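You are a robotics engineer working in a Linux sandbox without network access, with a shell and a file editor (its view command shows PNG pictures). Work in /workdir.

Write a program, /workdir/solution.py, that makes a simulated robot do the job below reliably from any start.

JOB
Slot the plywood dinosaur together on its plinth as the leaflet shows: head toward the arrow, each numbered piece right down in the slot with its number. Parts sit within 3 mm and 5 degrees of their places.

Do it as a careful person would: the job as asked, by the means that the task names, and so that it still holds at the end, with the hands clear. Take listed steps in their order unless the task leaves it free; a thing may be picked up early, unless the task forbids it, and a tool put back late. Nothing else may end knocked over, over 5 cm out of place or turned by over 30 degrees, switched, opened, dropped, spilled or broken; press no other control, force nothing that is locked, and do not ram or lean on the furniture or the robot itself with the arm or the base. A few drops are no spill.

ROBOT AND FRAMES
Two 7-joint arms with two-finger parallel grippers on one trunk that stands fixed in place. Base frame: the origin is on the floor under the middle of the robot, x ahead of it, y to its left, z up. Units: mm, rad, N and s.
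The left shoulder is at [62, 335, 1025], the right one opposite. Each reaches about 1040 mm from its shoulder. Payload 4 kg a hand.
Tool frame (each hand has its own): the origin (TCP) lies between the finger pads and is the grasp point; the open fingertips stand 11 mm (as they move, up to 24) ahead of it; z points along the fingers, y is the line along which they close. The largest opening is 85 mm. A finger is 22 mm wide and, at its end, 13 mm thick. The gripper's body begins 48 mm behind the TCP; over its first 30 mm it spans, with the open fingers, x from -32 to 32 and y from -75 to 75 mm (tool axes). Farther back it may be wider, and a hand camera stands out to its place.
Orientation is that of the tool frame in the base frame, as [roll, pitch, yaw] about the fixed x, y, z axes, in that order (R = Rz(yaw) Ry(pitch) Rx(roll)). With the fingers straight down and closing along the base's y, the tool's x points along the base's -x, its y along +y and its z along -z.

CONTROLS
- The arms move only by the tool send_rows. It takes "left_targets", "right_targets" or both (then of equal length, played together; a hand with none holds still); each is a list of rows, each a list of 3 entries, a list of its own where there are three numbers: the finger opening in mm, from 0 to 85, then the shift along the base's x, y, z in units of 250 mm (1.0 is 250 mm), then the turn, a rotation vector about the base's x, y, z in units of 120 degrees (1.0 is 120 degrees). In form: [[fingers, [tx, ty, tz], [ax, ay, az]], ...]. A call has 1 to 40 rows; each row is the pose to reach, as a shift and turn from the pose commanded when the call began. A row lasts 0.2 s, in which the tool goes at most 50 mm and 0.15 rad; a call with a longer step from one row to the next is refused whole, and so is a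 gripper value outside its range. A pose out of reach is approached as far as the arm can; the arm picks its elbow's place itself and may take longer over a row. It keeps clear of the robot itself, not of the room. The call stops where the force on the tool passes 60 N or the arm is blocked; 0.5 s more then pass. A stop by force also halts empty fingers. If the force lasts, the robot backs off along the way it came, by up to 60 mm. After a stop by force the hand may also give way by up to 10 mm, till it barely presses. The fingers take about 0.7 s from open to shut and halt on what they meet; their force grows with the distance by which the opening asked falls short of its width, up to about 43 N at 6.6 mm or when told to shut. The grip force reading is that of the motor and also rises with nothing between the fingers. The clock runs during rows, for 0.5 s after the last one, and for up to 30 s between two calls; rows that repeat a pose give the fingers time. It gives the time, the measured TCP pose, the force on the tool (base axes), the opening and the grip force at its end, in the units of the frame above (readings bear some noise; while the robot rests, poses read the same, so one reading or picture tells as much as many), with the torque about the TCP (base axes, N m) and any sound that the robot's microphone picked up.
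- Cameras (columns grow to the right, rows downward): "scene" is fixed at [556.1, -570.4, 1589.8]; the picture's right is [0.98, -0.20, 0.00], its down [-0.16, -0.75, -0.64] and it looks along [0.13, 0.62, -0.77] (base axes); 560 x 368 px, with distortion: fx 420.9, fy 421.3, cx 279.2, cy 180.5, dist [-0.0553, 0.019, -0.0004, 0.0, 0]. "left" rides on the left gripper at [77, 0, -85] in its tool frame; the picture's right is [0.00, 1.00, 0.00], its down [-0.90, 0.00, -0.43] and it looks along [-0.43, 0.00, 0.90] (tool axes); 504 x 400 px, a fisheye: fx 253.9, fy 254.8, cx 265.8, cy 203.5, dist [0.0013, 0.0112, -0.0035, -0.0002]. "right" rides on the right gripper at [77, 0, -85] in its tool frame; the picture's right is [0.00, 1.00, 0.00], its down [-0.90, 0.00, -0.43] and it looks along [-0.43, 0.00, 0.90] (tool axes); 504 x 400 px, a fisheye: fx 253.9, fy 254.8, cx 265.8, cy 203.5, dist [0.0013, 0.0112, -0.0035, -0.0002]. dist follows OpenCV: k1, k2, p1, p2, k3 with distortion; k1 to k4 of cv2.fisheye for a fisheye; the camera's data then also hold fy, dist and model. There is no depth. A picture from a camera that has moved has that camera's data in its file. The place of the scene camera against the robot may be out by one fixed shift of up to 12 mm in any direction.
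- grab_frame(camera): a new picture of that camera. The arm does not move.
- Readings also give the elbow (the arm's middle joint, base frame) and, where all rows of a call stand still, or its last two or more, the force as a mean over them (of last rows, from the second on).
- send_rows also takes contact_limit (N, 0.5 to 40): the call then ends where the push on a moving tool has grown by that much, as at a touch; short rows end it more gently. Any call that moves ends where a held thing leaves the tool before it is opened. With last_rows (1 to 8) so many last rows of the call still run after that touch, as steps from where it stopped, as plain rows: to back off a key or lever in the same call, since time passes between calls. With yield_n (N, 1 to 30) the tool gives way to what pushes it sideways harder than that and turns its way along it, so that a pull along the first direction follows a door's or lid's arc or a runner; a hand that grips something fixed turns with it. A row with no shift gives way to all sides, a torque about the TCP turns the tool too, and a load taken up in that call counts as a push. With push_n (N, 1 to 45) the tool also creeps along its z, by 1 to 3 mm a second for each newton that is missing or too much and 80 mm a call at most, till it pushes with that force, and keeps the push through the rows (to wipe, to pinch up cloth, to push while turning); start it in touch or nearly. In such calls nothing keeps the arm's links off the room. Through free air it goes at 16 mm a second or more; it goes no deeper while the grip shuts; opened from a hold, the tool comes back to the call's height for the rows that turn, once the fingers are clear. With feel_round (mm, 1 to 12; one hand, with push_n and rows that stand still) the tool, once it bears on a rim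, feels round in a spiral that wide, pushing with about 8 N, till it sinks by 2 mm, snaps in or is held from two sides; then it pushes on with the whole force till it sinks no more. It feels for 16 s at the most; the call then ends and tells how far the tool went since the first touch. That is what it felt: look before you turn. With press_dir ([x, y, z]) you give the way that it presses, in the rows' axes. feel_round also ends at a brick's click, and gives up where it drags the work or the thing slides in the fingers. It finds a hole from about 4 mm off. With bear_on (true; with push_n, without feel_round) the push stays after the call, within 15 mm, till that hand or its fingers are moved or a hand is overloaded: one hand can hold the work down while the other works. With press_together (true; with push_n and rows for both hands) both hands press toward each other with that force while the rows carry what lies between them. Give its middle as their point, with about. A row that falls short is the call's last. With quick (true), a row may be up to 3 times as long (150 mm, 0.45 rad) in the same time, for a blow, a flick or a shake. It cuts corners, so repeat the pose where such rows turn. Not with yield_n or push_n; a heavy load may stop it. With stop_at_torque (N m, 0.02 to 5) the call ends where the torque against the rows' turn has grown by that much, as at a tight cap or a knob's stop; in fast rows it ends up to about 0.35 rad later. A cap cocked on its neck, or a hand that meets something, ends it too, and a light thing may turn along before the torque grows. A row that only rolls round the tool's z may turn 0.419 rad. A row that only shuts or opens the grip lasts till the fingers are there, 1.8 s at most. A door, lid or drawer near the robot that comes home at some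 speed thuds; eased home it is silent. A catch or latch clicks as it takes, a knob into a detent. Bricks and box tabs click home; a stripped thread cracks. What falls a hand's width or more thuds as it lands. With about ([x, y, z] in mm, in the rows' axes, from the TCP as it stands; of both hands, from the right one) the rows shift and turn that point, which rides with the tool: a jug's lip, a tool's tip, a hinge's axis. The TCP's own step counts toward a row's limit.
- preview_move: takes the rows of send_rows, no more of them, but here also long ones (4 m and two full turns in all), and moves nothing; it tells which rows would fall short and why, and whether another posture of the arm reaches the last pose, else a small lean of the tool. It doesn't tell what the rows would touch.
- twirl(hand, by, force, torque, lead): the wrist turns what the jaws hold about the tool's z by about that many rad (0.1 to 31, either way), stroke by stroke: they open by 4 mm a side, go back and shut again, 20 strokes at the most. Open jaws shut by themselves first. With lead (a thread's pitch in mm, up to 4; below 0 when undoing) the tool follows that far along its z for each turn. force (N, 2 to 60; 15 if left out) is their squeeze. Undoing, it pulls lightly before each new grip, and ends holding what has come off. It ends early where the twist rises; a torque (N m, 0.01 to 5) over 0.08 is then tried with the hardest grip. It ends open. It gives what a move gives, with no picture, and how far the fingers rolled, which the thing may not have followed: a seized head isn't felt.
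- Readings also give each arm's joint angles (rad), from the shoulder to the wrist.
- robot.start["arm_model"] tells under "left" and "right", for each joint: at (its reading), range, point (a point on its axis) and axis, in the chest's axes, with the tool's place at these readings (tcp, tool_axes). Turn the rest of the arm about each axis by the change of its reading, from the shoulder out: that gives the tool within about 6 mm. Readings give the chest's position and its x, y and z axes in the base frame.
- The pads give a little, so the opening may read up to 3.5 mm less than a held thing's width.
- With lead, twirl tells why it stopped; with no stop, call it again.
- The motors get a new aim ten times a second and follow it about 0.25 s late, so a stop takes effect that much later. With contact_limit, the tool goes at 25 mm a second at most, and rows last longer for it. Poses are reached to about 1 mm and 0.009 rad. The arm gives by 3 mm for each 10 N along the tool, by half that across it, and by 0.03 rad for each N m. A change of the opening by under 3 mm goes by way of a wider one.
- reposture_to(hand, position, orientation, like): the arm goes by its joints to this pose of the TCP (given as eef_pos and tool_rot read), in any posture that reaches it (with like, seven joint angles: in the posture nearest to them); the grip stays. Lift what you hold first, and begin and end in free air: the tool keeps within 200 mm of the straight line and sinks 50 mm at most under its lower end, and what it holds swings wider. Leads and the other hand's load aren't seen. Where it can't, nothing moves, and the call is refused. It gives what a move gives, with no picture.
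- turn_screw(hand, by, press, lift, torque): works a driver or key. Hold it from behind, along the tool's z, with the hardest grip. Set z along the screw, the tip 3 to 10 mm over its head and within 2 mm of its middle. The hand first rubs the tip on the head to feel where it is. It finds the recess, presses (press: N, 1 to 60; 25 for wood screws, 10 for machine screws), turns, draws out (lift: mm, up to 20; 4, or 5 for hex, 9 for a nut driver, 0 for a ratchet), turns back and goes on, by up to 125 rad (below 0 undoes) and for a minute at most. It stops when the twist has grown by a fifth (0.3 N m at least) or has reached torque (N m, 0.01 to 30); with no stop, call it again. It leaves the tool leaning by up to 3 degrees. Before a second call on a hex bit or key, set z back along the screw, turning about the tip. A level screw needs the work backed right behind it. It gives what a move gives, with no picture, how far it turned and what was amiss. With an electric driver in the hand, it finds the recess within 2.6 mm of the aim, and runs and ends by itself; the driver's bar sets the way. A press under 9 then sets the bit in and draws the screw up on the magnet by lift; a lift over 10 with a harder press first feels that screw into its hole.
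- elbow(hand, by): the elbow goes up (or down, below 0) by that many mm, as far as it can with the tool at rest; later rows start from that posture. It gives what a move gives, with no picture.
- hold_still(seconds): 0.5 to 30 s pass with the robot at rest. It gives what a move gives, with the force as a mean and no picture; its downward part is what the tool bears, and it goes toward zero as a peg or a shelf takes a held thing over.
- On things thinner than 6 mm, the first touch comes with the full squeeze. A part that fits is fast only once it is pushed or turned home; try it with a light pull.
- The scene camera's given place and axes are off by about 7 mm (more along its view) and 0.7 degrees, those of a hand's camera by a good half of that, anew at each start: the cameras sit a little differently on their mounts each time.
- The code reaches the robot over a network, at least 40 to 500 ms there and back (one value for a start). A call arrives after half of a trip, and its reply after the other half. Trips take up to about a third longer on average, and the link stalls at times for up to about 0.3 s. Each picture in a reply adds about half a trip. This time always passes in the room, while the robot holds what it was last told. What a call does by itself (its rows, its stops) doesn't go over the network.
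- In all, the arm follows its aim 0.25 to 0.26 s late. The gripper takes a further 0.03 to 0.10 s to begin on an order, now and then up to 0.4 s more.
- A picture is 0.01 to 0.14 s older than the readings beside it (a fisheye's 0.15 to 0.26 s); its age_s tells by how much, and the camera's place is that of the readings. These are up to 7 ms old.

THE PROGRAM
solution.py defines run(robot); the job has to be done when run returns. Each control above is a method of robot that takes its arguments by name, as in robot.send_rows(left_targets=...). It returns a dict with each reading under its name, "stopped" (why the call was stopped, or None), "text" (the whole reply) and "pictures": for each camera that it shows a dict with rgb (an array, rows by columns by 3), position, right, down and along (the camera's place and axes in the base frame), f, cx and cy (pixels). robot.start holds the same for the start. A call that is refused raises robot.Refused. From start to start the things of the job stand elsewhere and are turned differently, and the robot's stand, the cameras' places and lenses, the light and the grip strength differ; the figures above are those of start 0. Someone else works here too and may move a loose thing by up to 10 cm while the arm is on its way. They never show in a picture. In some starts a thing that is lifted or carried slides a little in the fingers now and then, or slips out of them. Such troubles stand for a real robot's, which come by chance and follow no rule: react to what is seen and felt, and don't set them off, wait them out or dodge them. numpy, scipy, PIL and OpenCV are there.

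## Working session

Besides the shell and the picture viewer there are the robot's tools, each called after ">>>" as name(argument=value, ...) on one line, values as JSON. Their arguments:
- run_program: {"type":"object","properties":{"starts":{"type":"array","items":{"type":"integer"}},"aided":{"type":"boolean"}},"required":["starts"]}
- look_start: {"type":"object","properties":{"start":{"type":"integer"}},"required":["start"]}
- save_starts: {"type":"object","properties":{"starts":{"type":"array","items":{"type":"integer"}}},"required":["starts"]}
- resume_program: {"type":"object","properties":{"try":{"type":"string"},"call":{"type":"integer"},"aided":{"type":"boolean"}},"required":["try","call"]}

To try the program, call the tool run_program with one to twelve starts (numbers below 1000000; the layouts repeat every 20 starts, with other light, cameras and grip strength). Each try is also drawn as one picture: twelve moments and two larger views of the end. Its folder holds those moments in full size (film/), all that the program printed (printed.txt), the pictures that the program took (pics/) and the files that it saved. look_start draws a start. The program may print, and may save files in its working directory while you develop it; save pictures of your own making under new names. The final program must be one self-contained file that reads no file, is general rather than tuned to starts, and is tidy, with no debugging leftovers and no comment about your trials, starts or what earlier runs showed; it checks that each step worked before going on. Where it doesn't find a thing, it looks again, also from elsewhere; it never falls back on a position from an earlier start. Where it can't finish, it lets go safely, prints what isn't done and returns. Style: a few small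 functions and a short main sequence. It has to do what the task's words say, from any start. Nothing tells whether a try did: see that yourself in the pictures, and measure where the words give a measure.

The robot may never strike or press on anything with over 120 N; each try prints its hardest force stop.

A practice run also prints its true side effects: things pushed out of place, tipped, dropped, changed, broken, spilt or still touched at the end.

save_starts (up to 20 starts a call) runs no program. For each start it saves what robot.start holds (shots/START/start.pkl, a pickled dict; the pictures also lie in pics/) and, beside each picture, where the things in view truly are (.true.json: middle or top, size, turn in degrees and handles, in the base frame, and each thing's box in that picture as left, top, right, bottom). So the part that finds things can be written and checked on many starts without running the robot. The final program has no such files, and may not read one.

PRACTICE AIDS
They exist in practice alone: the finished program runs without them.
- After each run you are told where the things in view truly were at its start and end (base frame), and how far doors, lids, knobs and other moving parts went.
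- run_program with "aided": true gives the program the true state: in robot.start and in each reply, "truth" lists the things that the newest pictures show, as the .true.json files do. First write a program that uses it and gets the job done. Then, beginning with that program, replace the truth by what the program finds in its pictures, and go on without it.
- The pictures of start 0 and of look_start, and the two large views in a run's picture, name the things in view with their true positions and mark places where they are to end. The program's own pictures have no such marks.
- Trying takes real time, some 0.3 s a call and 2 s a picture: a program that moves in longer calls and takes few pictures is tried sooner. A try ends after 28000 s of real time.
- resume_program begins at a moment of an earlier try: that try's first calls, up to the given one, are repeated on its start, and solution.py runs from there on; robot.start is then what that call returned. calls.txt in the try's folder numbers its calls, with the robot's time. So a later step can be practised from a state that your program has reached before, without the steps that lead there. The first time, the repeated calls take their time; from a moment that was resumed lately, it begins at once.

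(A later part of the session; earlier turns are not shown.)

>>> run_program(starts=[17], aided=true)

```text
start 17: the program ran to its end; ended at 65 s after 52 calls; force stops 0; side effects: none; picture: runs/004_start17/film.png
truly, at the start (base frame, mm): model plinth middle [704.0, -268.0, 749.0], turned 12.0 degrees; fore leg piece middle [755.0, 129.0, 790.0], turned -90.0 degrees; hind leg piece middle [755.0, 17.0, 790.0], turned -90.0 degrees; dinosaur spine middle [643.0, 125.0, 772.0], turned -90.0 degrees; horn piece middle [699.0, 96.0, 779.0], turned -90.0 degrees; neck frill middle [755.0, 243.0, 780.0], turned -90.0 degrees; shoulder rib middle [587.0, 9.0, 776.0], turned -90.0 degrees; chest rib middle [699.0, 247.0, 781.0], turned -90.0 degrees; belly rib middle [699.0, 11.0, 785.0], turned -90.0 degrees; flank rib middle [587.0, 247.0, 778.0], turned -90.0 degrees; loin rib middle [587.0, 155.0, 773.0], turned -90.0 degrees; large tail bone middle [699.0, 157.0, 769.0], turned -90.0 degrees; small tail bone middle [587.0, 83.0, 767.0], turned -90.0 degrees; green plug middle [562.0, 416.0, 746.0], turned 180.0 degrees; blue plug middle [605.0, 438.0, 746.0], turned 180.0 degrees; planet gear middle [596.0, -480.0, 747.0], turned -90.0 degrees
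truly, at the end (base frame, mm): model plinth middle [704.0, -268.0, 749.0], turned 12.0 degrees; fore leg piece middle [755.0, 129.0, 790.0], turned -90.0 degrees; hind leg piece middle [748.0, 24.0, 789.0], turned -90.0 degrees; dinosaur spine middle [643.0, 125.0, 772.0], turned -90.0 degrees; horn piece middle [699.0, 96.0, 779.0], turned -90.0 degrees; neck frill middle [755.0, 243.0, 780.0], turned -90.0 degrees; shoulder rib middle [587.0, 9.0, 776.0], turned -90.0 degrees; chest rib middle [699.0, 247.0, 781.0], turned -90.0 degrees; belly rib middle [699.0, 11.0, 785.0], turned -90.0 degrees; flank rib middle [587.0, 247.0, 778.0], turned -90.0 degrees; loin rib middle [587.0, 155.0, 773.0], turned -90.0 degrees; large tail bone middle [699.0, 157.0, 769.0], turned -90.0 degrees; small tail bone middle [587.0, 83.0, 767.0], turned -90.0 degrees; yellow plug middle [691.0, 406.0, 746.0], turned 180.0 degrees; plywood dinosaur leaflet middle [939.0, -157.0, 873.0], turned -86.0 degrees; red plug middle [648.0, 452.0, 746.0], turned 180.0 degrees
-1.493, 0.117] [0.305, 1.265, 0.541, 1.656, -0.012, -1.21, -0.508] ['stopped', 'text', 'taken', 'truth', 'pictures']
leaf6 [ 850.5 -226.2  851.6] [850.2, -226.5, 854.5] [3.084, -1.492, 0.124] [0.476, 1.257, 0.49, 1.642, -0.204, -1.115, -0.396] ['stopped', 'text', 'taken', 'truth', 'pictures']
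leaf7 [ 843.4 -126.5  851.6] [843.1, -126.8, 854.2] [3.086, -1.492, 0.124] [0.644, 1.264, 0.459, 1.566, -0.419, -1.002, -0.26] ['stopped', 'text', 'taken', 'truth', 'pictures']
leaf8 [836.3 -26.7 851.6] [837.4, -26.7, 853.7] [3.091, -1.492, 0.119] [0.792, 1.297, 0.452, 1.41, -0.667, -0.871, -0.077] ['stopped', 'text', 'taken', 'truth', 'pictures']
leaf9 [819.9 -78.  816.9] [821.0, -78.6, 819.7] [-3.114, -1.492, 0.042] [0.737, 1.337, 0.442, 1.527, -0.555, -1.012, -0.215] ['stopped', 'text', 'taken', 'truth', 'pictures']
leaf10 [ 834.  -277.5  816.9] [835.5, -276.0, 818.1] [-3.119, -1.492, 0.049] [0.415, 1.346, 0.534, 1.672, -0.152, -1.239, -0.492] ['stopped', 'text', 'taken', 'truth', 'pictures']
rack0 [700. 125. 880.] [699.2, 125.6, 883.6] [3.14, -0.002, -3.141] [0.218, 1.054, -0.312, 0.682, 0.274, 1.436, 2.726] ['stopped', 'text', 'taken', 'truth', 'pictures']
rack1 [700.  25. 880.] [698.4, 24.8, 882.6] [3.138, -0.002, 3.141] [0.412, 1.23, -0.291, 0.276, 0.278, 1.648, 2.653] ['stopped', 'text', 'taken', 'truth', 'pictures']
rack2 [700. 225. 880.] [703.3, 226.3, 879.9] [-3.136, 0.0, 3.138] [0.023, 0.998, -0.384, 0.836, 0.323, 1.353, 2.834] ['stopped', 'text', 'taken', 'truth', 'pictures']
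rack3 [640. 225. 880.] [643.9, 226.3, 880.3] [-3.141, 0.003, 3.142] [-0.016, 0.846, -0.4, 1.164, 0.323, 1.185, 2.761] ['stopped', 'text', 'taken', 'truth', 'pictures']
rack4 [640. 125. 880.] [642.5, 124.7, 876.7] [3.138, 0.0, 3.141] [0.171, 0.913, -0.394, 1.037, 0.33, 1.251, 2.613] ['stopped', 'text', 'taken', 'truth', 'pictures']
rack5 [640.  25. 880.] [641.8, 23.8, 880.2] [3.138, 0.0, 3.141] [0.358, 1.018, -0.384, 0.791, 0.333, 1.381, 2.508] ['stopped', 'text', 'taken', 'truth', 'pictures']
rack6 [760.  25. 880.] [710.3, 24.9, 877.5] [-3.14, 0.006, 3.14] [0.429, 1.332, -0.332, 0.056, 0.33, 1.752, 2.695] ['stopped', 'text', 'taken', 'truth', 'pictures']
rack7 [760. 125. 880.] [708.5, 126.7, 879.4] [-3.138, 0.007, 3.14] [0.204, 1.08, -0.361, 0.644, 0.321, 1.443, 2.723] ['stopped', 'text', 'taken', 'truth', 'pictures']
rack8 [760. 225. 880.] [705.3, 227.6, 879.6] [-3.138, 0.007, 3.138] [0.021, 0.998, -0.38, 0.836, 0.323, 1.346, 2.836] ['stopped', 'text', 'taken', 'truth', 'pictures']
```

```bash
cd /workdir; ls runs/004_start17 runs/004_start17/pics | head -80; cat runs/004_start17/printed.txt | head -20; cat runs/004_start17/calls.txt | head -20; python3 -c "
import pickle
from PIL import Image
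L=pickle.load(open('runs/004_start17/log.pkl','rb'))
D={t:list(o['pictures'].values())[0]['rgb'] for t,o,q in L}
print(L[0][1]['text'], L[0][1]['taken'])
def sheet(tags,fn,n=2,sc=2):
    W=Image.new('RGB',(504*sc*n,400*sc*((len(tags)+n-1)//n)))
    for i,t in enumerate(tags): W.paste(Image.fromarray(D[t]).resize((504*sc,400*sc),Image.BICUBIC),((i%n)*504*sc,(i//n)*400*sc))
    W.save(fn)
sheet(['leaf0','leaf2','leaf3','leaf4'],'v/a.png')
sheet(['leaf5','leaf7','leaf9','leaf10'],'v/b.png')
sheet(['plinth0','plinth1','plinth2','plinth3'],'v/c.png')
sheet(['rack0','rack1','rack2','rack4'],'v/d.png')
"
```

```text
runs/004_start17:
calls.txt
film
film.png
log.pkl
pics
printed.txt
solution.py

runs/004_start17/pics:
000_left.json
000_left.png
000_right.json
000_right.png
000_scene.json
000_scene.png
003_right.json
003_right.png
006_right.json
006_right.png
008_right.json
008_right.png
012_right.json
012_right.png
017_right.json
017_right.png
019_right.json
019_right.png
021_right.json
021_right.png
024_right.json
024_right.png
026_right.json
026_right.png
028_right.json
028_right.png
030_right.json
030_right.png
033_right.json
033_right.png
035_right.json
035_right.png
037_right.json
037_right.png
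040_right.json
040_right.png
043_left.json
043_left.png
046_left.json
046_left.png
048_left.json
048_left.png
050_left.json
050_left.png
052_left.json
052_left.png
055_left.json
055_left.png
057_left.json
057_left.png
060_left.json
060_left.png
062_left.json
062_left.png
plinth0 [ 704. -268.  830.] [707.4, -268.3, 830.6] [-3.142, 0.002, 3.14] [-0.19, 1.145, -0.855, 0.904, 0.782, 1.354, 2.679] ['stopped', 'text', 'taken', 'truth', 'pictures']
plinth1 [ 744. -268.  800.] [745.2, -266.9, 799.9] [-3.142, 0.0, 3.14] [-0.113, 1.265, -0.827, 0.665, 0.792, 1.408, 2.775] ['stopped', 'text', 'taken', 'truth', 'pictures']
plinth2 [ 704. -268.  830.] [732.2, -267.5, 809.6] [3.14, -0.002, -2.681] [-0.204, 1.492, -1.714, 0.745, 1.62, 1.726, 3.06] ['stopped', 'text', 'taken', 'truth', 'pictures']
plinth3 [ 704. -268.  830.] [732.0, -267.7, 809.6] [-3.138, 0.002, 0.466] [-0.206, 1.492, -1.716, 0.745, 1.62, 1.728, -0.075] ['stopped', 'text', 'taken', 'truth', 'pictures']
leaf0 [ 774.8 -181.4  916.4] [774.6, -181.4, 917.0] [3.089, -1.492, 0.12] [0.702, 1.1, 0.59, 1.923, -0.276, -1.147, -0.443] ['stopped', 'text', 'taken', 'truth', 'pictures']
leaf1 [881.2 -23.5 929.5] [881.3, -20.6, 930.4] [3.091, -1.492, 0.117] [0.824, 1.236, 0.635, 1.297, -0.677, -0.623, -0.106] ['stopped', 'text', 'taken', 'truth', 'pictures']
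leaf2 [ 888.3 -123.3  929.5] [888.2, -121.9, 927.2] [3.096, -1.492, 0.115] [0.66, 1.178, 0.579, 1.454, -0.367, -0.78, -0.305] ['stopped', 'text', 'taken', 'truth', 'pictures']
leaf3 [ 895.3 -223.   929.5] [896.3, -221.3, 931.2] [3.093, -1.493, 0.117] [0.483, 1.147, 0.564, 1.525, -0.131, -0.892, -0.436] ['stopped', 'text', 'taken', 'truth', 'pictures']
leaf4 [ 902.4 -322.8  929.5] [899.8, -323.0, 930.8] [3.094, -1.493, 0.115] [0.298, 1.145, 0.569, 1.539, 0.077, -0.993, -0.548] ['stopped', 'text', 'taken', 'truth', 'pictures']
leaf5 [ 857.5 -326.   851.6] [853.4, -325.9, 856.4] [3.093, -1.493, 0.117] [0.305, 1.265, 0.541, 1.656, -0.012, -1.21, -0.508] ['stopped', 'text', 'taken', 'truth', 'pictures']
leaf6 [ 850.5 -226.2  851.6] [850.2, -226.5, 854.5] [3.084, -1.492, 0.124] [0.476, 1.257, 0.49, 1.642, -0.204, -1.115, -0.396] ['stopped', 'text', 'taken', 'truth', 'pictures']
leaf7 [ 843.4 -126.5  851.6] [843.1, -126.8, 854.2] [3.086, -1.492, 0.124] [0.644, 1.264, 0.459, 1.566, -0.419, -1.002, -0.26] ['stopped', 'text', 'taken', 'truth', 'pictures']
leaf8 [836.3 -26.7 851.6] [837.4, -26.7, 853.7] [3.091, -1.492, 0.119] [0.792, 1.297, 0.452, 1.41, -0.667, -0.871, -0.077] ['stopped', 'text', 'taken', 'truth', 'pictures']
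leaf9 [819.9 -78.  816.9] [821.0, -78.6, 819.7] [-3.114, -1.492, 0.042] [0.737, 1.337, 0.442, 1.527, -0.555, -1.012, -0.215] ['stopped', 'text', 'taken', 'truth', 'pictures']
leaf10 [ 834.  -277.5  816.9] [835.5, -276.0, 818.1] [-3.119, -1.492, 0.049] [0.415, 1.346, 0.534, 1.672, -0.152, -1.239, -0.492] ['stopped', 'text', 'taken', 'truth', 'pictures']
rack0 [700. 125. 880.] [699.2, 125.6, 883.6] [3.14, -0.002, -3.141] [0.218, 1.054, -0.312, 0.682, 0.274, 1.436, 2.726] ['stopped', 'text', 'taken', 'truth', 'pictures']
rack1 [700.  25. 880.] [698.4, 24.8, 882.6] [3.138, -0.002, 3.141] [0.412, 1.23, -0.291, 0.276, 0.278, 1.648, 2.653] ['stopped', 'text', 'taken', 'truth', 'pictures']
rack2 [700. 225. 880.] [703.3, 226.3, 879.9] [-3.136, 0.0, 3.138] [0.023, 0.998, -0.384, 0.836, 0.323, 1.353, 2.834] ['stopped', 'text', 'taken', 'truth', 'pictures']
rack3 [640. 225. 880.] [643.9, 226.3, 880.3] [-3.141, 0.003, 3.142] [-0.016, 0.846, -0.4, 1.164, 0.323, 1.185, 2.761] ['stopped', 'text', 'taken', 'truth', 'pictures']
rack4 [640. 125. 880.] [642.5, 124.7, 876.7] [3.138, 0.0, 3.141] [0.171, 0.913, -0.394, 1.037, 0.33, 1.251, 2.613] ['stopped', 'text', 'taken', 'truth', 'pictures']
1 2.7 s send_rows
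2 4.8 s send_rows
3 5.0 s grab_frame
4 6.2 s send_rows
5 6.4 s grab_frame
6 8.9 s send_rows
7 9.1 s grab_frame
8 12.5 s send_rows
9 15.6 s send_rows
10 15.8 s grab_frame
11 19.0 s send_rows
12 28.5 s reposture_to
13 28.7 s grab_frame
14 30.5 s send_rows
15 30.7 s grab_frame
16 32.2 s send_rows
17 32.4 s grab_frame
18 34.0 s send_rows
19 34.2 s grab_frame
20 35.8 s send_rows
taken 
```

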